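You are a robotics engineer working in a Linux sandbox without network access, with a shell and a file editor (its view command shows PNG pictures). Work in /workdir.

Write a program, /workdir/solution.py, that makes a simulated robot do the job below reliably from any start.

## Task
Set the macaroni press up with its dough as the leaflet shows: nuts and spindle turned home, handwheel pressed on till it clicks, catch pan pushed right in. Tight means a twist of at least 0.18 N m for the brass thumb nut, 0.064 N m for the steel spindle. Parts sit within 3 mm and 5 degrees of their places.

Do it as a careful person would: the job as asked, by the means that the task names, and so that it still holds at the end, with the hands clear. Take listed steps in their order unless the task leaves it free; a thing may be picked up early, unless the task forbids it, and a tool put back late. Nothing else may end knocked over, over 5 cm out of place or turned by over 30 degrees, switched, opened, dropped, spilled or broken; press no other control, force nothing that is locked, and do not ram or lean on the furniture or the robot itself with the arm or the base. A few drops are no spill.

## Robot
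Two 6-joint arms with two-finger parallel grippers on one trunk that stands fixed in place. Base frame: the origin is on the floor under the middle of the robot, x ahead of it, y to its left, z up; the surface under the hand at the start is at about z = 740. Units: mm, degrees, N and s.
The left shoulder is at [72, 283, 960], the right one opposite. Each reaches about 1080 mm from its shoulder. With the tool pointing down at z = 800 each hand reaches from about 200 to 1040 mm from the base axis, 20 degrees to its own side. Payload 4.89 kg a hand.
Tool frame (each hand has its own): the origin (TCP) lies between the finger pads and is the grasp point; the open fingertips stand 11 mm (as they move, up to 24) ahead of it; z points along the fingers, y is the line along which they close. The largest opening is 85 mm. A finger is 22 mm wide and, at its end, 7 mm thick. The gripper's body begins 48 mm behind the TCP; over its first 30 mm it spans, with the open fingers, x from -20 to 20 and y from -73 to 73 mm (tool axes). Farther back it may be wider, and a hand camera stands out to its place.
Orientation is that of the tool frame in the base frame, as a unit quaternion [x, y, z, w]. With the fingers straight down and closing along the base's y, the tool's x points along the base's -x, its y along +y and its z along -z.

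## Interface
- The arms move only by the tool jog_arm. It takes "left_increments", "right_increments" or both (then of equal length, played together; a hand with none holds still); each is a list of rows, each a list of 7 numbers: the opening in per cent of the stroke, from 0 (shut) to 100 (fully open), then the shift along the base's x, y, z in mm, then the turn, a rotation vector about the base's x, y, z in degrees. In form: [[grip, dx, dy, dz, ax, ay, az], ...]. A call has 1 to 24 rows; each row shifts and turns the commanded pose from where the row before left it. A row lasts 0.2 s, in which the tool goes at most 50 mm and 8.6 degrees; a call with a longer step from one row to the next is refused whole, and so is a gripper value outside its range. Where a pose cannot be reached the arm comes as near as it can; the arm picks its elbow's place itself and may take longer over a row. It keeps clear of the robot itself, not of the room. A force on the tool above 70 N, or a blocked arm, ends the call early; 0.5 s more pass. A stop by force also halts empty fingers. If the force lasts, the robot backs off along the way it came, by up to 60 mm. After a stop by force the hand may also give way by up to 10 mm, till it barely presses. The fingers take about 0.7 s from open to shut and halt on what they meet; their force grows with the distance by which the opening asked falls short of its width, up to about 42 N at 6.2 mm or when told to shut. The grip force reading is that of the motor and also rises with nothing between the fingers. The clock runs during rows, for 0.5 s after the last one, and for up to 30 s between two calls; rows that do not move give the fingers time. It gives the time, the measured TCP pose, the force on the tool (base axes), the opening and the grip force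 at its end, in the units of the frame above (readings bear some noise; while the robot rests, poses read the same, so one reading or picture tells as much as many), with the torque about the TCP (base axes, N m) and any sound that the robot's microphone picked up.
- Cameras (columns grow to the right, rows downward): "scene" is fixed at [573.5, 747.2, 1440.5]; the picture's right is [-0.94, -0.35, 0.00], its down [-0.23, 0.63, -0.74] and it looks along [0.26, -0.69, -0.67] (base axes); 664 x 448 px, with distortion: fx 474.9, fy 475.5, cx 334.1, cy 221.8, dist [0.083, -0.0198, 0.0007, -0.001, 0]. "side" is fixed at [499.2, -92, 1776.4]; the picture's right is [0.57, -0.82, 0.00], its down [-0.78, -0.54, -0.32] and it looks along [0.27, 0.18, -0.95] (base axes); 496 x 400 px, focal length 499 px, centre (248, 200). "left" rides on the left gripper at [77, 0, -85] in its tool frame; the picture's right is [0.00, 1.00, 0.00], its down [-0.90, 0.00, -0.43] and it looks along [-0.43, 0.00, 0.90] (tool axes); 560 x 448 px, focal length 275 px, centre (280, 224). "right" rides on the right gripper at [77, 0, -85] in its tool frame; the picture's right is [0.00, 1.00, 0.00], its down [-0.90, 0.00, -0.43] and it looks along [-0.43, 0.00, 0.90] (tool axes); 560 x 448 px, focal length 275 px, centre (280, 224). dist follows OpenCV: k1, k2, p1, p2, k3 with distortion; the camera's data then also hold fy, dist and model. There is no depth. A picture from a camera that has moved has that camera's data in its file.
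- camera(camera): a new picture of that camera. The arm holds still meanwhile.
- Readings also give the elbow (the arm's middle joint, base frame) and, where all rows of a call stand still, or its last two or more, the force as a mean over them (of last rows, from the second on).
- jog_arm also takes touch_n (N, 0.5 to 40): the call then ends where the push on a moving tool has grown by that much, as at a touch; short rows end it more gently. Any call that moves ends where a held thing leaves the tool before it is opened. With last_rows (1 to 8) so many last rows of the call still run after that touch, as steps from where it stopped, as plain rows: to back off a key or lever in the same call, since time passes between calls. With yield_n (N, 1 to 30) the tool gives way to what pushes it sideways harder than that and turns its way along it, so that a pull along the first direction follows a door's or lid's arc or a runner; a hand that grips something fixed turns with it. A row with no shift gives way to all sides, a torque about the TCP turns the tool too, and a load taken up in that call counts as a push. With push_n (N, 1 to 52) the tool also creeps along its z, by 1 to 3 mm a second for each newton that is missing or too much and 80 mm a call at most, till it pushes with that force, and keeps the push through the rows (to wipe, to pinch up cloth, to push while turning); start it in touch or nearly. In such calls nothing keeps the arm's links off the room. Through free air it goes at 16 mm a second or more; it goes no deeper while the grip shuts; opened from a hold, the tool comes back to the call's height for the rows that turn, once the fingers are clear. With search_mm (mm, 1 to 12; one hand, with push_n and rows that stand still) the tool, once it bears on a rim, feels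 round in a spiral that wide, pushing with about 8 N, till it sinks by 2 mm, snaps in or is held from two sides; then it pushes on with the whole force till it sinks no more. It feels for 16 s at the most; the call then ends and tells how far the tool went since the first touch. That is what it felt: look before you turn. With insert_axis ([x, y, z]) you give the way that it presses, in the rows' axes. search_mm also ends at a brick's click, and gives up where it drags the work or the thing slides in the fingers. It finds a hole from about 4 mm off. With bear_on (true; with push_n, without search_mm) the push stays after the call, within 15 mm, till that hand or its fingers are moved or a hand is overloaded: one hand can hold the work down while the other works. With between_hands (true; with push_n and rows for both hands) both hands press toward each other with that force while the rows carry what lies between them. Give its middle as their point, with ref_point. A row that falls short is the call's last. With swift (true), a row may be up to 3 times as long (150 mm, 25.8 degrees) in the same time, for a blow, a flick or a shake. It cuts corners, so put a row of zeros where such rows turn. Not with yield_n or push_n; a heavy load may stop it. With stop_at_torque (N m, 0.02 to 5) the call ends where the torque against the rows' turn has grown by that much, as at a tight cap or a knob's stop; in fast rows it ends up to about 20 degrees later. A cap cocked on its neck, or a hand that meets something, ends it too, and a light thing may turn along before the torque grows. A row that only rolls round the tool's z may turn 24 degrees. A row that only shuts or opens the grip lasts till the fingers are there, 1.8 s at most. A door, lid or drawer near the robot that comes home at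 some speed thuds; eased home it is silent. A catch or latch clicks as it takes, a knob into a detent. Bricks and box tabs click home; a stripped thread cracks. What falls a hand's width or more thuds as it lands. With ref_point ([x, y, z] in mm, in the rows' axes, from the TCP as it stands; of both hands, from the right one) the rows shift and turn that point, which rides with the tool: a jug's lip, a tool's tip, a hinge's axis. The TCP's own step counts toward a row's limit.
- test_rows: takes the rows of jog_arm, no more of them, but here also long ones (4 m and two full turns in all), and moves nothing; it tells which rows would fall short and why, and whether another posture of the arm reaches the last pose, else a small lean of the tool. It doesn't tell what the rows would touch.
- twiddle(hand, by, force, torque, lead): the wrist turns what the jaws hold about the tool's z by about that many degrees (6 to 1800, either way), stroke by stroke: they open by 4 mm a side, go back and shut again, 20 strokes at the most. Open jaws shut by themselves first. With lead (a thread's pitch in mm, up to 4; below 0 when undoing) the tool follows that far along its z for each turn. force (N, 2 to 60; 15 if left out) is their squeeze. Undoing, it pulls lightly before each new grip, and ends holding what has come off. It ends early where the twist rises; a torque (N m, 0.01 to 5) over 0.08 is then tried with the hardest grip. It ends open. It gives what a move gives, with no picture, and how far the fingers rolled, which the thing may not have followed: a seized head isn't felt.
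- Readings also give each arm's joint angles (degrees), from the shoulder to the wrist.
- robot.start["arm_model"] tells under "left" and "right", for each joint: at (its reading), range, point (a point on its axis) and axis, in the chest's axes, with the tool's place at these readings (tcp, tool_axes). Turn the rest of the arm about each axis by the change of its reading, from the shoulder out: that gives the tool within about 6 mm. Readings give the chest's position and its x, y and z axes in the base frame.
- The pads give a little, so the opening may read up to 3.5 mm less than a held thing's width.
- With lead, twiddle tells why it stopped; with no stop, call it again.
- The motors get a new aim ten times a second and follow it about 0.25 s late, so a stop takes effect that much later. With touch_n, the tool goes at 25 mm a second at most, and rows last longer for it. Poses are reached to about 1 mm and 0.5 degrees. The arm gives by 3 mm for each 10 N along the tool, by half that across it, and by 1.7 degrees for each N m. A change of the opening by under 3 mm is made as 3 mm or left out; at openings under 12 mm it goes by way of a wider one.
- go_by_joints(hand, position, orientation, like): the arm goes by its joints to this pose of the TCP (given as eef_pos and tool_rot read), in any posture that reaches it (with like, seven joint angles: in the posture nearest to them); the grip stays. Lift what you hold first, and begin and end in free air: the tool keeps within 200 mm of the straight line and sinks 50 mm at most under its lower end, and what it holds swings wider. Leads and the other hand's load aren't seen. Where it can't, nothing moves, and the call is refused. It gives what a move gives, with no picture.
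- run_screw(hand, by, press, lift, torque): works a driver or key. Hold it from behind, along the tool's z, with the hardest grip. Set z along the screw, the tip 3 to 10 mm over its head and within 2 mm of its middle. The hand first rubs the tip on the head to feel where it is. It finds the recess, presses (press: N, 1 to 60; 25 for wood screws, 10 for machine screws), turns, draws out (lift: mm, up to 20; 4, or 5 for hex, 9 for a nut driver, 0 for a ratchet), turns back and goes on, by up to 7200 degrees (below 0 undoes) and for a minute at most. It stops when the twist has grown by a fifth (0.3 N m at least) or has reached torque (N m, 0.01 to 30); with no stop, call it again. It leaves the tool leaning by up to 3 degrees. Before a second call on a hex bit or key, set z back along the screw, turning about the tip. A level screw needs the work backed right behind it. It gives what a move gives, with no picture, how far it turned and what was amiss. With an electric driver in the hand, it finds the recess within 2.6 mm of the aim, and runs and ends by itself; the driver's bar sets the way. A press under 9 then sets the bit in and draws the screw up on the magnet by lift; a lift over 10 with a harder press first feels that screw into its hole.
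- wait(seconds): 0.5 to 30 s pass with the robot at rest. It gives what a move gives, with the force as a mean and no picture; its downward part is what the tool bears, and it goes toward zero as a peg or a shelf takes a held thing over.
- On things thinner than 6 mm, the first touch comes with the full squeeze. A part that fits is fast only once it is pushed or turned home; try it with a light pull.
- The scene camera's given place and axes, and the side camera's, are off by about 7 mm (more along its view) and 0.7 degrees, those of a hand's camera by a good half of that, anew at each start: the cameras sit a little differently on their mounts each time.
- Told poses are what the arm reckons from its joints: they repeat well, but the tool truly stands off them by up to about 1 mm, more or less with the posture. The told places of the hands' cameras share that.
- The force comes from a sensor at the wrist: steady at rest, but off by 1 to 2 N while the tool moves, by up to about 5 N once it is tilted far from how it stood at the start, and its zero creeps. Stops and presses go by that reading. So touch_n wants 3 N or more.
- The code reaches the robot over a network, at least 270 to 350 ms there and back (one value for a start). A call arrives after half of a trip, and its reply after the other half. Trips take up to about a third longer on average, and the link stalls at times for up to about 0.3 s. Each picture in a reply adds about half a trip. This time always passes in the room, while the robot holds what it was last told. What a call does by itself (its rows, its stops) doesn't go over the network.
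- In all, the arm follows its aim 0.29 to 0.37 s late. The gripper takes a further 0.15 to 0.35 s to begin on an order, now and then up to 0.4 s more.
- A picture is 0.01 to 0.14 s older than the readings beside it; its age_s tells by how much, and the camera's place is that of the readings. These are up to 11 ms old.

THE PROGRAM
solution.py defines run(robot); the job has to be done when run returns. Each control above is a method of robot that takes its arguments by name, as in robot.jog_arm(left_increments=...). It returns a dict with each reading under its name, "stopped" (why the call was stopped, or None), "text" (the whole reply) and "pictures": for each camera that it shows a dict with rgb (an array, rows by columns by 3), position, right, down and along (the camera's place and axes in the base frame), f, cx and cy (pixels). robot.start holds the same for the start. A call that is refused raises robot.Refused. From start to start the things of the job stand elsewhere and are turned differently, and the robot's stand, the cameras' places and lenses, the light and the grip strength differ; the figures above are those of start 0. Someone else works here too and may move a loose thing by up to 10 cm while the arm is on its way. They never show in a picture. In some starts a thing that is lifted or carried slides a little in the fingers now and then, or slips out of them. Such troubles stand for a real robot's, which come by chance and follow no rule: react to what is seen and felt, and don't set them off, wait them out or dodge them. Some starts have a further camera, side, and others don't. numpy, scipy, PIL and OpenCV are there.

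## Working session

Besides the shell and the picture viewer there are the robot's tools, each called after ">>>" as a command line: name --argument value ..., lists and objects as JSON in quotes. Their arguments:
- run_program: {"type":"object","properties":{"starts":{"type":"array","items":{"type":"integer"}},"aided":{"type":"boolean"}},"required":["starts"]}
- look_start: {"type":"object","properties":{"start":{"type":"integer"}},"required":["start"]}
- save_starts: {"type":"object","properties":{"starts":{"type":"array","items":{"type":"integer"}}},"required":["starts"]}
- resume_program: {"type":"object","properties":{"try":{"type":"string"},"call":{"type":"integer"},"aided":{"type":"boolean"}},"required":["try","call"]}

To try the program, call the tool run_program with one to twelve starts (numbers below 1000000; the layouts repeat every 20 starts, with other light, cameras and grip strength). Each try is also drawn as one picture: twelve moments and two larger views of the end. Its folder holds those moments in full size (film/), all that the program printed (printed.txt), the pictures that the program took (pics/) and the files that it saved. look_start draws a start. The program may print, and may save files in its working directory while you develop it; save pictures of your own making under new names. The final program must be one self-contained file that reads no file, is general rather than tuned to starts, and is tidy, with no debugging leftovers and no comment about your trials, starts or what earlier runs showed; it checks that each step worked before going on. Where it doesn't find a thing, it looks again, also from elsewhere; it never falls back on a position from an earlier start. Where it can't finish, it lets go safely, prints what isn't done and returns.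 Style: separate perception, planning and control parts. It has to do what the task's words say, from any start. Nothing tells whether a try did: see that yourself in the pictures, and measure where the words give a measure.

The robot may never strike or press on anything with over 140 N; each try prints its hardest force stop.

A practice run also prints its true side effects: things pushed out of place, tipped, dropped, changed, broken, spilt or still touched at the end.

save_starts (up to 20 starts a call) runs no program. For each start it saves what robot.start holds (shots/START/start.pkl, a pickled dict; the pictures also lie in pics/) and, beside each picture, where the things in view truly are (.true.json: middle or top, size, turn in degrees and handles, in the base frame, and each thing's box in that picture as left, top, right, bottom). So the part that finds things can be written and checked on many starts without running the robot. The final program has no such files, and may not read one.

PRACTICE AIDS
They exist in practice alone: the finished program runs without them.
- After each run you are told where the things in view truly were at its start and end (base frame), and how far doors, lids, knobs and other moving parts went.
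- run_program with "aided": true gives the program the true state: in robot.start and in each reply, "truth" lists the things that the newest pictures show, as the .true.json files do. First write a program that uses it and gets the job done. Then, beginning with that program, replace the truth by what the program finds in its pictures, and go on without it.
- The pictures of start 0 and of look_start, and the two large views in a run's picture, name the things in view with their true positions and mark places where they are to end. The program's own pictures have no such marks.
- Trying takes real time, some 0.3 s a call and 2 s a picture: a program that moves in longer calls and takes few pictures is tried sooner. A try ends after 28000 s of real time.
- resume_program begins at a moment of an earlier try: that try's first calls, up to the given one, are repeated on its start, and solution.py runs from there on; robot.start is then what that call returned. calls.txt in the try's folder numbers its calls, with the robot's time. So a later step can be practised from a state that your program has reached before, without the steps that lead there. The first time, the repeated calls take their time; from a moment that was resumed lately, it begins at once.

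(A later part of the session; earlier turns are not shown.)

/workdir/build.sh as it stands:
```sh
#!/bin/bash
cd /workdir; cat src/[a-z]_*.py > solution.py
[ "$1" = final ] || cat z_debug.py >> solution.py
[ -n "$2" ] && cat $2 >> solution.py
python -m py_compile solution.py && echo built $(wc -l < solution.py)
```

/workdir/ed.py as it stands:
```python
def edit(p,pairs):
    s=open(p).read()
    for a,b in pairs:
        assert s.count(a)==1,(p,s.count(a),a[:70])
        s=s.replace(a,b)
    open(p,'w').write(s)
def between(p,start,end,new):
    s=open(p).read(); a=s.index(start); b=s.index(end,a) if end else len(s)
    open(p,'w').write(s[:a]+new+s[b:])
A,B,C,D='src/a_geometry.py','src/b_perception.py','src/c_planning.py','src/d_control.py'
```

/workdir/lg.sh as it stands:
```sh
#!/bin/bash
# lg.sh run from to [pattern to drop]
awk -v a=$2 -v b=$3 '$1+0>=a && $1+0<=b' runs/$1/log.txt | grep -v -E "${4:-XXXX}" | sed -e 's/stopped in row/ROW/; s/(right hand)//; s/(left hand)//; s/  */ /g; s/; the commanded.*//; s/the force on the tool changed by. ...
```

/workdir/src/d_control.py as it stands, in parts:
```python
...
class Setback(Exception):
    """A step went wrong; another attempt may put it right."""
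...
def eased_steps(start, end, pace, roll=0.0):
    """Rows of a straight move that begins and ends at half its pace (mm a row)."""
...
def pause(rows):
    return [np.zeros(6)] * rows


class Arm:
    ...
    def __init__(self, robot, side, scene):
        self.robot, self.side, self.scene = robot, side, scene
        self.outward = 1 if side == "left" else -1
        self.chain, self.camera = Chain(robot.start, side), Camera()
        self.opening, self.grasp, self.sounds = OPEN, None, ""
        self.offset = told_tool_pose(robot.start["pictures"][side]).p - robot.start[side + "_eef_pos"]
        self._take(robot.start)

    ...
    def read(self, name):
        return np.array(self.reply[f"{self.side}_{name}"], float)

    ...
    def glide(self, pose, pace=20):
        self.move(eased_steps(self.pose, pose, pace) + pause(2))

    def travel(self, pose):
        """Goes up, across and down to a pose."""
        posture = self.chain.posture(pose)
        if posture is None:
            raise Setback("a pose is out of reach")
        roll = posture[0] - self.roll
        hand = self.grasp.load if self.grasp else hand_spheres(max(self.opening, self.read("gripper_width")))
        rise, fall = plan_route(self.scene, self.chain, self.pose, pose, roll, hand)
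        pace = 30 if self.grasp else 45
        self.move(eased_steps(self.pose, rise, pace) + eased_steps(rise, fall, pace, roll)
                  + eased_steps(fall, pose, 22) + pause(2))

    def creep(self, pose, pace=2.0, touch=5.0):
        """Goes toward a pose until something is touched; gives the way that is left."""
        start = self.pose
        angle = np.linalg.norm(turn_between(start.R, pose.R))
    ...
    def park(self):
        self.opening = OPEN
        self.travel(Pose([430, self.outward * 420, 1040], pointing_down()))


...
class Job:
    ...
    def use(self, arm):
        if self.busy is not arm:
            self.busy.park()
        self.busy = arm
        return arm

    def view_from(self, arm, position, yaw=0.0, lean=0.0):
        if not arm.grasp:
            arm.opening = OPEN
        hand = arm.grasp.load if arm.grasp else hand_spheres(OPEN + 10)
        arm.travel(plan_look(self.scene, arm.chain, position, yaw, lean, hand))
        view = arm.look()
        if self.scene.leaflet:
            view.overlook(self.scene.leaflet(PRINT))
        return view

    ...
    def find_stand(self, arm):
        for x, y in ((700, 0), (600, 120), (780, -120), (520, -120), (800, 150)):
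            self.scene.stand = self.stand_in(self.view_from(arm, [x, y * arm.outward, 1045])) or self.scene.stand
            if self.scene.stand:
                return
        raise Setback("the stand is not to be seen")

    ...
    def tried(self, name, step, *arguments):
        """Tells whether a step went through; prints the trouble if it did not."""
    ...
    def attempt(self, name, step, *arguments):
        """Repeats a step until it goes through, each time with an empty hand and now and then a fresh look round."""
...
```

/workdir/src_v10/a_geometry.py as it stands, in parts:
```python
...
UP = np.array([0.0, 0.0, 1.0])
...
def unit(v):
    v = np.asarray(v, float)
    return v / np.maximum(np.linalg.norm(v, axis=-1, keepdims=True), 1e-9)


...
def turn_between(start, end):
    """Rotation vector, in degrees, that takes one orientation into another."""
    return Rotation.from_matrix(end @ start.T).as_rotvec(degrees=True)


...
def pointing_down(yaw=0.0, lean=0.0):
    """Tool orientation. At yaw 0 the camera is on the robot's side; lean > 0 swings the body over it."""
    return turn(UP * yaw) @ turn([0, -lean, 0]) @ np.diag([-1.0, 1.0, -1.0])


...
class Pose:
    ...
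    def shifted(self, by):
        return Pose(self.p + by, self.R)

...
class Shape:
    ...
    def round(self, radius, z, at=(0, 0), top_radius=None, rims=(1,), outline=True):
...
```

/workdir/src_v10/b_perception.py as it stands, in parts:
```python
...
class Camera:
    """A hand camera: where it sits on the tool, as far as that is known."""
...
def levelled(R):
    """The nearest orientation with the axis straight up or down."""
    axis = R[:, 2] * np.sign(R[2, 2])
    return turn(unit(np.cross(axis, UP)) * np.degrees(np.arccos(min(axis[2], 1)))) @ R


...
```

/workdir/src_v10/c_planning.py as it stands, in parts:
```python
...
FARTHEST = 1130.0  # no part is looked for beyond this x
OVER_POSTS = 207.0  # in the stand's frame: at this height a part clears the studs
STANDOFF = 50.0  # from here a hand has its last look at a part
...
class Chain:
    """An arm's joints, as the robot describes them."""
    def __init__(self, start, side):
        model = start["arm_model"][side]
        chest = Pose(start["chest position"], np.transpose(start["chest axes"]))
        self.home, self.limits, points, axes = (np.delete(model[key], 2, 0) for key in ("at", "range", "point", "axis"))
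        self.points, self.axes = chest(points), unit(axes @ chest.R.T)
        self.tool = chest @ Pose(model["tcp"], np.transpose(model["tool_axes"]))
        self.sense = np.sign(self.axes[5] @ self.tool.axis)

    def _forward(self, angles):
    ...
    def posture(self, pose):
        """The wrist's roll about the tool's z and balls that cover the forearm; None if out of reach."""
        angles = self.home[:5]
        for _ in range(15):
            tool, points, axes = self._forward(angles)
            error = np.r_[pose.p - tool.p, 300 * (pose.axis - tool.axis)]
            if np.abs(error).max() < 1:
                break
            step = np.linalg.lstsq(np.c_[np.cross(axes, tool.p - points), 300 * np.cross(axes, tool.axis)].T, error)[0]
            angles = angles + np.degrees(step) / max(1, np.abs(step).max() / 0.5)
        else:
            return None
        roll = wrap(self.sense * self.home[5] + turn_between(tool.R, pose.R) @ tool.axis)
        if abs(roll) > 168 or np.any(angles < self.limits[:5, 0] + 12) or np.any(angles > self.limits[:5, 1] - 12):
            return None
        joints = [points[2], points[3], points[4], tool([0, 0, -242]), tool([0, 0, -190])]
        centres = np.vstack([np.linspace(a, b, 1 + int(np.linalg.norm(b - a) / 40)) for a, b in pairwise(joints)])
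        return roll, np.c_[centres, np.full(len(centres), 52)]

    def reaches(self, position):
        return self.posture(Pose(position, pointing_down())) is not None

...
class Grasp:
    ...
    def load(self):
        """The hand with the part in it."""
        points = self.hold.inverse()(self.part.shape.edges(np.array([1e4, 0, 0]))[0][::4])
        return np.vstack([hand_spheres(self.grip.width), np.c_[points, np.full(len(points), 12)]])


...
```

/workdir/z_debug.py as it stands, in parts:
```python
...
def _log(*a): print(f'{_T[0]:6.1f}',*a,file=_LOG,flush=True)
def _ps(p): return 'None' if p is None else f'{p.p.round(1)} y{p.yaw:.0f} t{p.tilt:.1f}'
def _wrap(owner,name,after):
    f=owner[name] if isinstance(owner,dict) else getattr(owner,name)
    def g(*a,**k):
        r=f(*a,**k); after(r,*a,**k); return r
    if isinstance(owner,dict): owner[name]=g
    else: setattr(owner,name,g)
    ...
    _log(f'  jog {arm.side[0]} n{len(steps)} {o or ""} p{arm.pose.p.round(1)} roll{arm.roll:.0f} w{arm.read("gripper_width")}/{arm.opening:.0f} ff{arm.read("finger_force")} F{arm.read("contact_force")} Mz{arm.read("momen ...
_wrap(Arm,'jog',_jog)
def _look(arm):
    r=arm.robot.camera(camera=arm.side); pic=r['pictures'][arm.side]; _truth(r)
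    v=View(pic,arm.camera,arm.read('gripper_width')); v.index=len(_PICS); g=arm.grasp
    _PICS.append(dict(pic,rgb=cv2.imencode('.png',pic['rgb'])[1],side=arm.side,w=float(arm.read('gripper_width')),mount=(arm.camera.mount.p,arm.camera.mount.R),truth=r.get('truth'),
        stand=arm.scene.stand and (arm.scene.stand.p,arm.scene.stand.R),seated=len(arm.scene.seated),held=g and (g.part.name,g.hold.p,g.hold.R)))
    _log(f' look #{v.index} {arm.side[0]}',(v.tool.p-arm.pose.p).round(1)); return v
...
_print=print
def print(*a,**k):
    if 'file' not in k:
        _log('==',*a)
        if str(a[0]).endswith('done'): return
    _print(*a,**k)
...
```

```bash
cd /workdir && cp -r src src_v11 && python - <<'E'
from ed import *
edit(C,[
('''OVER_POSTS = 207.0''','''PARKED = np.array([430.0, 420.0, 1040.0])  # where the left hand waits while the right one works, and the mirror of it
OVER_POSTS = 207.0'''),
('''        self.sense = np.sign(self.axes[5] @ self.tool.axis)
''','''        self.sense, self.outward = np.sign(self.axes[5] @ self.tool.axis), 1 if side == "left" else -1
        self.parked, self.neighbour = PARKED * [1, self.outward, 1], PARKED * [1, -self.outward, 1]
'''),
('''and balls that cover the forearm; None if out of reach."""''','''and balls that cover the forearm.

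        None if the pose is out of reach, or if the other arm waits there.
        """'''),
('''        return roll, np.c_[centres''','''        if np.linalg.norm((np.vstack([centres, tool.p]) - self.neighbour)[:, :2], axis=1).min() < 175:
            return None
        return roll, np.c_[centres'''),
])
edit(D,[
('''        self.outward = 1 if side == "left" else -1
        self.chain, self.camera = Chain(robot.start, side), Camera()
''','''        self.chain, self.camera = Chain(robot.start, side), Camera()
        self.outward = self.chain.outward
'''),
('''    def travel(self, pose):
        """Goes up, across and down to a pose."""''','''    def travel(self, pose, leeway=12):
        """Goes up, across and down to a pose. An arm that is held up on the way stands its tool upright."""'''),
('''                  + eased_steps(fall, pose, 22) + pause(2))
''','''                  + eased_steps(fall, pose, 22) + pause(2))
        if max(np.linalg.norm(self.pose.p - pose.p), np.linalg.norm(turn_between(self.pose.R, pose.R))) > leeway:
            self.creep(Pose(self.pose.p + UP * 5, levelled(self.pose.R)))
            raise Setback("the arm does not get through")
'''),
('''        self.travel(Pose([430, self.outward * 420, 1040], pointing_down()))''','''        self.travel(Pose(self.chain.parked, pointing_down()))'''),
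('''yaw, lean, hand))
''','''yaw, lean, hand), leeway=60)
'''),
])
s=open('z_debug.py').read()
s=s.replace("_wrap(Arm,'jog',_jog)\n","""_wrap(Arm,'jog',_jog)
def _trav(r,arm,pose,**k):
    d,a=np.linalg.norm(arm.pose.p-pose.p),np.linalg.norm(turn_between(arm.pose.R,pose.R))
    if d>3 or a>2: _log(f' SHORT {d:.1f} {a:.1f}',_ps(pose))
_wrap(Arm,'travel',_trav)
""")
open('z_debug.py','w').write(s)
E
./build.sh debug; awk 'length>120' src/*.py
cat > chk_nb.py <<'E'
import pickle,json,glob,numpy as np
exec(''.join(open(f).read() for f in sorted(glob.glob('src/[a-z]_*.py'))))
for n in range(20):
    st=pickle.load(open(f'shots/{n}/start.pkl','rb'))
    ch={s:Chain(st,s) for s in ('left','right')}
    things={}
    for f in glob.glob(f'shots/{n}/pics/*.true.json'):
        j=json.load(open(f))
        for t in (j if isinstance(j,list) else j.get('things',j)):
            things[t['name'],round(t['centre'][0])]=t['centre']
    stand=[v for k,v in things.items() if 'stand' in k[0]][0]
    out=[]
    for (k,_),c in things.items():
        d=min(np.hypot(c[0]-430,c[1]-420),np.hypot(c[0]-430,c[1]+420))
        if d<230: out.append((k.split()[-1],round(c[0]),round(c[1]),round(d)))
    print(n,np.round(stand[:2]),[ch[s].reaches(np.r_[stand[:2],1040]) for s in ch],out)
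E
OMP_NUM_THREADS=1 python chk_nb.py
```

```text
built 2124
0 [702.  12.] [True, True] [('die', 622, 345, 206)]
1 [593. -23.] [True, True] [('dough', 494, 260, 172), ('bridge', 501, -274, 162), ('nut', 552, -280, 186), ('board', 589, -256, 228), ('t-shirt', 598, 554, 215)]
2 [ 683. -132.] [True, True] [('bridge', 580, -352, 165)]
3 [708. -25.] [True, True] [('dough', 610, 300, 216)]
4 [653.  44.] [True, True] [('dough', 655, 413, 225)]
5 [678.  22.] [True, True] [('dough', 541, 414, 111), ('nut', 599, -296, 210), ('napkin', 619, -509, 209)]
6 [ 638. -129.] [True, True] [('dough', 522, 266, 179), ('bridge', 548, -369, 129), ('nut', 627, -399, 198), ('board', 637, -357, 216)]
7 [597. -28.] [True, True] [('dough', 507, 311, 133), ('plunger', 594, 261, 228), ('bridge', 544, -261, 196), ('nut', 603, -308, 206)]
8 [702.  19.] [True, True] [('dough', 526, 294, 158), ('nut', 631, -338, 217)]
9 [640.  25.] [True, True] [('die', 551, 278, 187), ('dough', 560, 412, 130), ('nut', 628, -303, 230)]
10 [632. -85.] [True, True] [('dough', 468, 225, 199), ('bridge', 512, -241, 197), ('nut', 592, -382, 166)]
11 [681. -29.] [True, True] [('dough', 599, 366, 177)]
12 [650. -37.] [True, True] [('dough', 578, 263, 216)]
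13 [621.  33.] [True, True] [('die', 547, 230, 223), ('dough', 531, 323, 140), ('nut', 610, -340, 197), ('napkin', 619, -508, 208)]
14 [644.  62.] [True, True] [('dough', 539, 453, 114), ('nut', 616, -289, 228)]
15 [600. -32.] [True, True] [('bridge', 562, -262, 206)]
16 [554.  99.] [True, True] [('die', 475, 253, 173), ('dough', 488, 400, 61), ('plunger', 592, 265, 224), ('pan', 636, 393, 208), ('nut', 558, -235, 225), ('board', 590, 310, 194), ('napkin', 569, -459, 144)]
17 [715. -30.] [True, True] []
18 [767.  15.] [True, True] [('dough', 632, 334, 220)]
19 [780. -85.] [False, True] [('bridge', 610, -310, 211)]
```

```bash
cd /workdir && ./lg.sh 041_start343 395 470 | cut -c1-200 | head -70
```

```text
 407.2 jog l n20 p[ 464.4 347.3 1045.1] roll0 w84.7/85 ff0.0 F[-0.6 0.3 0.8] Mz0.01 
 407.2 look #53 l [0. 0. 0.]
 407.2 stand [697.9 -8.9 740.1] y31 t0.0 moved 0.6 [] 0.62
 407.2 seat check dough inf []
 409.3 jog l n19 p[ 464.4 347.4 1045.1] roll0 w84.7/85 ff0.1 F[-0.7 0.2 0.8] Mz0.01 
 409.3 look #54 l [ 0. -0.1 0. ]
 409.3 stand [697.8 -8.9 740.1] y31 t0.0 moved 0.1 [] 0.63
 409.3 seat check dough inf []
 411.4 jog l n22 p[ 464.4 347.4 1045.1] roll0 w84.7/85 ff0.1 F[-0.7 0.3 0.8] Mz0.0 
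 411.4 look #55 l [ 0. -0.1 0. ]
 411.4 stand [697.9 -8.9 740.1] y31 t0.0 moved 0.0 [] 0.62
 411.4 seat check dough inf []
 413.4 jog l n9 p[ 464.4 347.3 1045.1] roll0 w84.7/85 ff0.0 F[-0.5 0.2 0.7] Mz0.01 
 413.4 look #56 l [0. 0. 0.]
 415.2 jog l n12 p[ 464.4 347.3 1045.1] roll0 w84.7/85 ff0.0 F[-0.6 0.1 0.8] Mz0.01 
 415.2 look #57 l [0. 0. 0.]
 416.9 jog l n12 p[ 464.4 347.4 1045.1] roll0 w84.7/85 ff0.1 F[-0.7 0.4 0.8] Mz0.01 
 416.9 look #58 l [ 0. -0.1 0. ]
 418.6 jog l n18 p[ 464.4 347.4 1045.1] roll0 w84.7/85 ff0.0 F[-0.7 0.2 0.7] Mz0.01 
 418.6 look #59 l [ 0. -0.1 0. ]
 420.4 jog l n15 p[ 464.4 347.4 1045.1] roll0 w84.7/85 ff0.1 F[-0.5 0.4 0.7] Mz0.0 
 420.4 look #60 l [ 0. -0.1 0. ]
 422.1 jog l n11 p[ 464.4 347.3 1045.1] roll0 w84.7/85 ff0.0 F[-0.5 0.1 0.6] Mz0.02 
 422.1 look #61 l [0. 0. 0.]
 426.7 jog l n15 p[757.9 421.4 960.9] roll11 w84.7/85 ff0.0 F[0.2 0.5 0.3] Mz0.0 
 426.7 look #62 l [ 0.1 -0.1 -0.1]
 426.7 search dough [56, 57, 58, 59, 60, 61, 62] ['0.13 [723.6 230.6 751.4] y-1 t25.2']
 432.4 jog l n14 p[ 431.1 419.2 1039.3] roll21 w84.7/85 ff0.1 F[-0.2 0.1 0.6] Mz0.01 
 434.8 jog r n25 p[499.2 163.6 871.6] roll-44 w85.1/85 ff0.2 F[-0.8 1.7 0. ] Mz-0.01 
 434.8 look #63 r [ 2. -1.4 1.5]
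 437.7 jog r n25 p[499.2 163.6 871.6] roll-44 w85.1/85 ff0.1 F[-0.6 1.5 0. ] Mz-0.02 
 437.7 look #64 r [ 2. -1.4 1.5]
 440.6 jog r n25 p[499.2 163.6 871.6] roll-44 w85.1/85 ff0.1 F[-0.5 1.4 -0.1] Mz-0.04 
 440.6 look #65 r [ 2. -1.4 1.5]
 443.5 jog r n25 p[499.2 163.6 871.6] roll-44 w85.1/85 ff0.0 F[-0.5 1.5 0. ] Mz-0.03 
 443.5 look #66 r [ 2. -1.4 1.5]
 446.4 jog r n25 p[499.2 163.6 871.6] roll-44 w85.1/85 ff0.1 F[-0.4 1.3 0.2] Mz-0.03 
 446.4 look #67 r [ 2. -1.4 1.5]
 448.1 jog r n23 p[499.2 163.6 871.6] roll-44 w85.1/85 ff0.1 F[-0.7 1.4 0.2] Mz-0.01 
 448.1 look #68 r [ 2. -1.4 1.5]
 449.9 jog r n23 p[499.2 163.6 871.6] roll-44 w85.1/85 ff0.1 F[-0.8 1.7 0.3] Mz-0.02 
 449.9 look #69 r [ 2. -1.4 1.5]
 449.9 search dough [63, 64, 65, 66, 67, 68, 69] []
 449.9 == dough: it is not to be seen
 453.2 jog r n2 p[499.2 163.6 871.6] roll-44 w85.1/85 ff0.1 F[-0.8 1.6 0. ] Mz-0.01 
 454.3 jog r n1 p[499.2 163.6 871.6] roll-44 w85.1/85 ff0.0 F[-0.8 1.3 -0.1] Mz0.0 
 457.5 jog r n11 {'touch_n': 6} p[499.2 163.6 871.6] roll-44 w85.1/85 ff0.1 F[-1. 1.7 0.1] Mz0.01 
 458.9 jog r n2 p[499.2 163.6 871.6] roll-44 w85.1/85 ff0.1 F[-0.7 1.5 0.1] Mz-0.01 
 460.1 jog r n24 p[499.2 163.6 871.6] roll-44 w85.1/85 ff0.1 F[-0.8 2. 0. ] Mz-0.03 
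 461.7 jog l n22 p[ 474.3 350.2 1039.4] roll9 w84.7/85 ff0.0 F[0.3 1. 0.5] Mz0.0 
 461.7 look #70 l [ 0.1 -0.1 0.1]
 461.7 stand [697.7 -9. 740. ] y31 t0.0 moved 0.2 [] 0.53
 461.7 seat check dough inf []
 464.0 jog l n19 p[ 474.3 350.2 1039.3] roll9 w84.7/85 ff0.1 F[0. 0.9 0.3] Mz0.0 
 464.0 look #71 l [ 0.1 -0. 0.2]
 464.0 stand [697.8 -9. 740. ] y31 t0.0 moved 0.0 [] 0.53
 464.0 seat check dough inf []
 466.1 jog l n23 p[ 474.3 350.2 1039.3] roll9 w84.7/85 ff0.0 F[0.1 0.9 0.6] Mz0.0 
 466.1 look #72 l [ 0.1 -0. 0.2]
 466.1 stand [697.8 -9. 740. ] y31 t0.0 moved 0.1 [] 0.54
 466.1 seat check dough inf []
```

```bash
cd /workdir && ./lg.sh 041_start343 340 386 | grep -i "plan_put\|grasp\|jog r" | cut -c1-170 | tail -22; cat > x_block.py <<'E'

def _assemble(self):
    arm=self.use(self.right); arm.chain.neighbour=np.array([0,3000,0.])
    sc=self.scene
    sc.stand=None; self.find_stand(arm)
    ax=unit([0.43,-0.75,-0.5])
    for spin in (0,180):
        yaw=np.degrees(np.arctan2(ax[1],ax[0]))+spin
        R=pointing_down(yaw,60 if spin==0 else -60)
        goal=Pose([515,138,850],R)
        _print('axis',R[:,2].round(2),arm.chain.posture(goal) is not None)
        if arm.chain.posture(goal) is None: continue
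        def go():
            roll=arm.chain.posture(goal)[0]-arm.roll
            far=goal.shifted([40,-170,0])
            arm.travel(far); arm.glide(goal)
        _print('go',self.tried('go',go),_ps(arm.pose))
        self.attempt('view',self.view_from,arm,[650,-100,1045])
        _print('after',_ps(arm.pose))
Job.assemble=_assemble
E
./build.sh debug x_block.py
```

```text
 340.4 jog r n13 {'touch_n': 5.0} p[716.4 105.9 783.5] roll144 w68.0/68 ff0.1 F[-1. 0.7 0. ] Mz0.02 
 341.8 jog r n2 p[716.4 105.9 783.7] roll144 w68.0/68 ff0.1 F[-1.3 0.7 0. ] Mz0.02 
 343.4 jog r n1 p[716. 105.7 784.3] roll144 w43.1/44 ff2.3 F[-1. 1.1 0.1] Mz0.01 
 344.5 jog r n1 p[715.9 105.7 784.2] roll144 w43.1/44 ff2.0 F[-1. 0.8 0.1] Mz0.01 
 345.7 jog r n1 p[715.9 105.7 784.2] roll144 w43.1/44 ff1.6 F[-1.1 1.4 0.3] Mz0.01 
 346.8 jog r n1 p[715.9 105.7 784.2] roll144 w43.1/44 ff1.9 F[-0.9 1. 0. ] Mz0.01 
 349.0 jog r n6 p[715.6 105.2 808.3] roll144 w43.1/44 ff1.8 F[-1.4 0.2 -1.8] Mz-0.01 
 349.0 plan_put_down 1.01 [525. 120.7 740. ] y-60 t0.0
 359.5 jog r n42 p[520.9 131.2 804.6] roll-47 w43.1/44 ff1.7 F[-0.5 2.5 0.1] Mz-0.11 
 361.9 jog r n4 p[518.9 131.1 799.5] roll-48 w43.1/44 ff2.4 F[-0.2 2.5 -0.5] Mz-0.12 
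 365.8 jog r n13 {'touch_n': 3} p[519.5 131.4 774.2] roll-48 w43.1/44 ff2.5 F[-0.8 2.2 1.2] Mz0.01 ROW 13 : TOUCH
 367.6 jog r n1 p[519.5 131.4 774.3] roll-48 w68.0/68 ff0.2 F[-0.7 1.5 1.3] Mz-0.01 
 369.9 jog r n7 p[499.6 164.6 796.9] roll-44 w68.0/68 ff0.1 F[-1.3 1.4 0.5] Mz0.04 
 372.7 jog r n27 p[499.8 163.8 870.6] roll-44 w85.1/85 ff0.0 F[-0.8 1.9 0.3] Mz-0.05 
built 2144
```

>>> run_program --starts '[3]' --aided true

```text
start 3: the program ran to its end; ended at 425 s after 185 calls; force stops 0; side effects: none; picture: runs/042_start3/film.png
truly, at the start (base frame, mm): red press stand middle [708.0, -25.0, 837.0], turned 31.0 degrees; brass macaroni die middle [567.0, 200.0, 756.0], turned 88.0 degrees; steel barrel middle [775.0, 165.0, 786.0], turned -90.0 degrees; pasta dough middle [610.0, 300.0, 776.0], turned -74.0 degrees; white plunger middle [692.0, 165.0, 763.0], turned -90.0 degrees; red press bridge middle [596.0, -250.0, 756.0], turned 83.0 degrees; steel catch pan middle [763.0, 309.0, 758.0], turned 75.0 degrees; brass thumb nut middle [660.0, -186.0, 757.0], turned 26.0 degrees; brass thumb nut middle [694.0, -342.0, 757.0], turned -87.0 degrees; steel spindle middle [770.0, -315.0, 792.0], turned -90.0 degrees; black handwheel middle [787.0, -252.0, 762.0], turned 105.0 degrees; dough board middle [690.0, 210.0, 744.0], turned -90.0 degrees; fittings board middle [690.0, -260.0, 759.0], turned -90.0 degrees; press leaflet middle [966.0, 123.0, 873.0], turned -86.0 degrees; blue t-shirt middle [698.0, 554.0, 784.0], its own corners (two of the hem, then the upper outer ends) [[809.0, 558.0, 743.0], [695.0, 555.0, 741.0], [798.0, 625.0, 741.0], [773.0, 495.0, 741.0]], the middle of its top edge [575.0, 586.0, 743.0], 12%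 lying open; red napkin middle [669.0, -559.0, 758.0], its own corners [[664.0, -644.0, 741.0], [582.0, -525.0, 741.0], [612.0, -513.0, 741.0], [768.0, -526.0, 741.0]], 29% lying open
truly, at the end (base frame, mm): red press stand middle [708.0, -25.0, 837.0], turned 31.0 degrees; brass macaroni die middle [567.0, 200.0, 756.0], turned 88.0 degrees; steel barrel middle [775.0, 165.0, 786.0], turned -90.0 degrees; pasta dough middle [610.0, 300.0, 776.0], turned -74.0 degrees; white plunger middle [692.0, 165.0, 763.0], turned -90.0 degrees; red press bridge middle [596.0, -250.0, 756.0], turned 83.0 degrees; steel catch pan middle [763.0, 309.0, 758.0], turned 75.0 degrees; brass thumb nut middle [660.0, -186.0, 757.0], turned 26.0 degrees; brass thumb nut middle [694.0, -342.0, 757.0], turned -87.0 degrees; steel spindle middle [770.0, -315.0, 792.0], turned -90.0 degrees; black handwheel middle [787.0, -252.0, 762.0], turned 105.0 degrees; dough board middle [690.0, 210.0, 744.0], turned -90.0 degrees; blue t-shirt middle [698.0, 554.0, 784.0], its own corners (two of the hem, then the upper outer ends) [[809.0, 558.0, 743.0], [695.0, 555.0, 741.0], [798.0, 625.0, 741.0], [773.0, 495.0, 741.0]], the middle of its top edge [575.0, 586.0, 743.0], 12% lying open; press leaflet middle [966.0, 123.0, 873.0], turned -86.0 degrees
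axis [ 0.43 -0.75 -0.5 ] True
go True [514.4 137.9 849.7] y120 t120.1
view: the arm does not get through
after [ 650.2  -99.6 1044.7] y180 t179.8
axis [ 0.43 -0.75 -0.5 ] True
go True [514.7 137.8 849.5] y-60 t119.8
view: the arm does not get through
view: the arm does not get through
view: the arm does not get through
view: the arm does not get through
view: the arm does not get through
view: the arm does not get through
view: the arm does not get through
view: the arm does not get through
view: the arm does not get through
view: the arm does not get through
view: the arm does not get through
view: the arm does not get through
view: the arm does not get through
view: the arm does not get through
view: the arm does not get through
view: the arm does not get through
view: the arm does not get through
view: the arm does not get through
view: the arm does not get through
view: the arm does not get through
view: the arm does not get through
press: view: given up
Not in place: die, barrel, dough, plunger, bridge, nut, nut, spindle, handwheel, pan
hands clear: the arm does not get through
```

```bash
cd /workdir && ./lg.sh 042_start3 0 90 | cut -c1-200 | head -50
```

```text
 3.3 jog l n12 p[ 429.9 419.8 1039.7] roll21 w85.1/85 ff0.0 F[ 0.3 0.2 -0.2] Mz0.0 
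 6.8 jog r n12 p[ 699.3 0.1 1044.5] roll23 w85.1/85 ff0.0 F[-0.7 0.4 -0.4] Mz-0.01 
 6.8 look #0 r [-0.1 -0. 0. ]
 6.8 search stand [0] ['0.70 [695.3 -6.4 740.4] y31 t0.0', '0.26 [709.5 -45.2 739.7] y-149 t0.0']
 16.4 jog r n33 p[556.3 -32.3 851.2] roll117 w85.1/85 ff0.2 F[ 3.2 0.6 -1.1] Mz-0.41 
 19.8 jog r n12 p[514.4 137.9 849.7] roll133 w85.1/85 ff0.0 F[ 3. 0.4 -1.5] Mz-0.36 
 24.0 jog r n33 p[551.4 74.1 872.1] roll92 w85.1/85 ff0.0 F[ 2.5 0.5 -1.1] Mz-0.22 
 29.6 jog r n23 {'touch_n': 5.0} p[552. 73.8 876.4] roll80 w85.1/85 ff0.1 F[-0.4 0.5 0.6] Mz-0.01 
 31.0 jog r n2 p[552. 73.8 876.5] roll80 w85.1/85 ff0.0 F[-0.5 0.4 0.6] Mz-0.01 
 31.0 == view: the arm does not get through
 32.4 jog r n2 p[552. 73.8 876.5] roll80 w85.1/85 ff0.1 F[-0.6 0.4 0.5] Mz-0.01 
 33.6 jog r n1 p[552. 73.8 876.5] roll80 w85.1/85 ff0.1 F[-0.4 0.5 0.8] Mz-0.01 
 36.8 jog r n11 {'touch_n': 6} p[551.6 73.5 906.3] roll80 w85.1/85 ff0.0 F[-0.3 0.6 -0.1] Mz-0.03 
 38.4 jog r n2 p[551.5 73.5 906.3] roll80 w85.1/85 ff0.1 F[-0.3 0.6 -0.2] Mz-0.02 
 43.1 jog r n18 p[ 650.2 -99.6 1044.7] roll17 w85.1/85 ff0.1 F[-0.6 0.6 0.2] Mz-0.01 
 43.1 look #1 r [ 0.2 0.4 -0.2]
 43.1 == view: done
 52.2 jog r n32 p[555.1 -31.3 850.5] roll-63 w85.1/85 ff0.1 F[ 3.3 0.5 -0.6] Mz-0.41 
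 55.5 jog r n12 p[514.7 137.8 849.5] roll-46 w85.1/85 ff0.1 F[ 2.6 0.1 -1.3] Mz-0.3 
 58.2 jog r n27 p[515.2 137.9 871.8] roll-46 w85.1/85 ff0.1 F[ 3.2 0.4 -1.8] Mz-0.39 
 66.5 jog r n31 {'touch_n': 5.0} p[515.2 137.9 871.8] roll-46 w85.1/85 ff0.0 F[ 3.2 0.2 -1.8] Mz-0.38 
 67.9 jog r n2 p[515.2 137.9 871.8] roll-46 w85.1/85 ff0.1 F[ 3.1 0.2 -1.9] Mz-0.37 
 67.9 == view: the arm does not get through
 69.3 jog r n2 p[515.2 137.9 871.8] roll-46 w85.1/85 ff0.1 F[ 3.2 0.3 -2.2] Mz-0.39 
 70.5 jog r n1 p[515.2 137.9 871.8] roll-46 w85.1/85 ff0.1 F[ 3. 0.2 -2. ] Mz-0.37 
 73.7 jog r n11 {'touch_n': 6} p[515.3 137.9 871.8] roll-46 w85.1/85 ff0.0 F[ 3.4 0.2 -2.1] Mz-0.39 
 75.0 jog r n2 p[515.2 137.9 871.8] roll-46 w85.1/85 ff0.1 F[ 3.1 0.3 -1.8] Mz-0.37 
 77.7 jog r n26 p[515.3 137.9 871.8] roll-46 w85.1/85 ff0.0 F[ 3.1 0.2 -2. ] Mz-0.37 
 85.8 jog r n31 {'touch_n': 5.0} p[515.2 137.9 871.8] roll-46 w85.1/85 ff0.0 F[ 3.3 0.2 -1.9] Mz-0.39 
 87.3 jog r n2 p[515.3 137.9 871.8] roll-46 w85.1/85 ff0.1 F[ 3.1 0.4 -2. ] Mz-0.39 
 87.3 == view: the arm does not get through
 88.7 jog r n2 p[515.2 137.9 871.8] roll-46 w85.1/85 ff0.1 F[ 3.1 0.1 -2. ] Mz-0.37 
 89.9 jog r n1 p[515.2 137.9 871.8] roll-46 w85.1/85 ff0.0 F[ 3. 0. -1.8] Mz-0.35 
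```

```bash
cd /workdir && python - <<'E'
from ed import *
edit(D,[
('''        """Goes up, across and down to a pose. An arm that is held up on the way stands its tool upright."""''','''        """Goes up, across and down to a pose, which has to be reached within so many mm and degrees."""'''),
('''            self.creep(Pose(self.pose.p + UP * 5, levelled(self.pose.R)))
            raise Setback("the arm does not get through")
''','''            self.straighten()
            raise Setback("the arm does not get through")

    def straighten(self):
        """Stands the tool upright; where the robot holds the arm off itself, it gives way toward its own side."""
        for _ in range(3):
            self.creep(Pose(self.pose.p + UP * 5, levelled(self.pose.R)))
            if self.pose.tilt > 170:
                break
            self.creep(self.pose.shifted([0, 50 * self.outward, 0]))
'''),
])
E
./build.sh debug x_block.py
```

```text
built 2152
```

>>> run_program --starts '[3]' --aided true

```text
start 3: the program ran to its end; ended at 103 s after 37 calls; force stops 0; side effects: none; picture: runs/043_start3/film.png
truly, at the start (base frame, mm): red press stand middle [708.0, -25.0, 837.0], turned 31.0 degrees; brass macaroni die middle [567.0, 200.0, 756.0], turned 88.0 degrees; steel barrel middle [775.0, 165.0, 786.0], turned -90.0 degrees; pasta dough middle [610.0, 300.0, 776.0], turned -74.0 degrees; white plunger middle [692.0, 165.0, 763.0], turned -90.0 degrees; red press bridge middle [596.0, -250.0, 756.0], turned 83.0 degrees; steel catch pan middle [763.0, 309.0, 758.0], turned 75.0 degrees; brass thumb nut middle [660.0, -186.0, 757.0], turned 26.0 degrees; brass thumb nut middle [694.0, -342.0, 757.0], turned -87.0 degrees;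 steel spindle middle [770.0, -315.0, 792.0], turned -90.0 degrees; black handwheel middle [787.0, -252.0, 762.0], turned 105.0 degrees; dough board middle [690.0, 210.0, 744.0], turned -90.0 degrees; fittings board middle [690.0, -260.0, 759.0], turned -90.0 degrees; press leaflet middle [966.0, 123.0, 873.0], turned -86.0 degrees; blue t-shirt middle [698.0, 554.0, 784.0], its own corners (two of the hem, then the upper outer ends) [[809.0, 558.0, 743.0], [695.0, 555.0, 741.0], [798.0, 625.0, 741.0], [773.0, 495.0, 741.0]], the middle of its top edge [575.0, 586.0, 743.0], 12% lying open; red napkin middle [669.0, -559.0, 758.0], its own corners [[664.0, -644.0, 741.0], [582.0, -525.0, 741.0], [612.0, -513.0, 741.0], [768.0, -526.0, 741.0]], 29% lying open
truly, at the end (base frame, mm): red press stand middle [708.0, -25.0, 837.0], turned 31.0 degrees; brass macaroni die middle [567.0, 200.0, 756.0], turned 88.0 degrees; steel barrel middle [775.0, 165.0, 786.0], turned -90.0 degrees; pasta dough middle [610.0, 300.0, 776.0], turned -74.0 degrees; white plunger middle [692.0, 165.0, 763.0], turned -90.0 degrees; red press bridge middle [596.0, -250.0, 756.0], turned 83.0 degrees; steel catch pan middle [763.0, 309.0, 758.0], turned 75.0 degrees; brass thumb nut middle [660.0, -186.0, 757.0], turned 26.0 degrees; brass thumb nut middle [694.0, -342.0, 757.0], turned -87.0 degrees; steel spindle middle [770.0, -315.0, 792.0], turned -90.0 degrees; black handwheel middle [787.0, -252.0, 762.0], turned 105.0 degrees; blue t-shirt middle [698.0, 554.0, 784.0], its own corners (two of the hem, then the upper outer ends) [[809.0, 558.0, 743.0], [695.0, 555.0, 741.0], [798.0, 625.0, 741.0], [773.0, 495.0, 741.0]], the middle of its top edge [575.0, 586.0, 743.0], 12% lying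 open; red napkin middle [669.0, -559.0, 758.0], its own corners [[664.0, -644.0, 741.0], [582.0, -525.0, 741.0], [612.0, -513.0, 741.0], [768.0, -526.0, 741.0]], 29% lying open; fittings board middle [690.0, -260.0, 759.0], turned -90.0 degrees; dough board middle [690.0, 210.0, 744.0], turned -90.0 degrees
axis [ 0.43 -0.75 -0.5 ] True
go True [515.1 137.7 850.1] y120 t120.0
view: the arm does not get through
after [ 649.7 -100.3 1045.3] y180 t179.8
axis [ 0.43 -0.75 -0.5 ] True
go True [515.1 138.3 849.7] y-60 t120.0
view: the arm does not get through
after [ 649.9  -99.7 1044.9] y-180 t179.5
```

```bash
cd /workdir && ./build.sh debug && cp -r src src_v12
```

```text
built 2132
```

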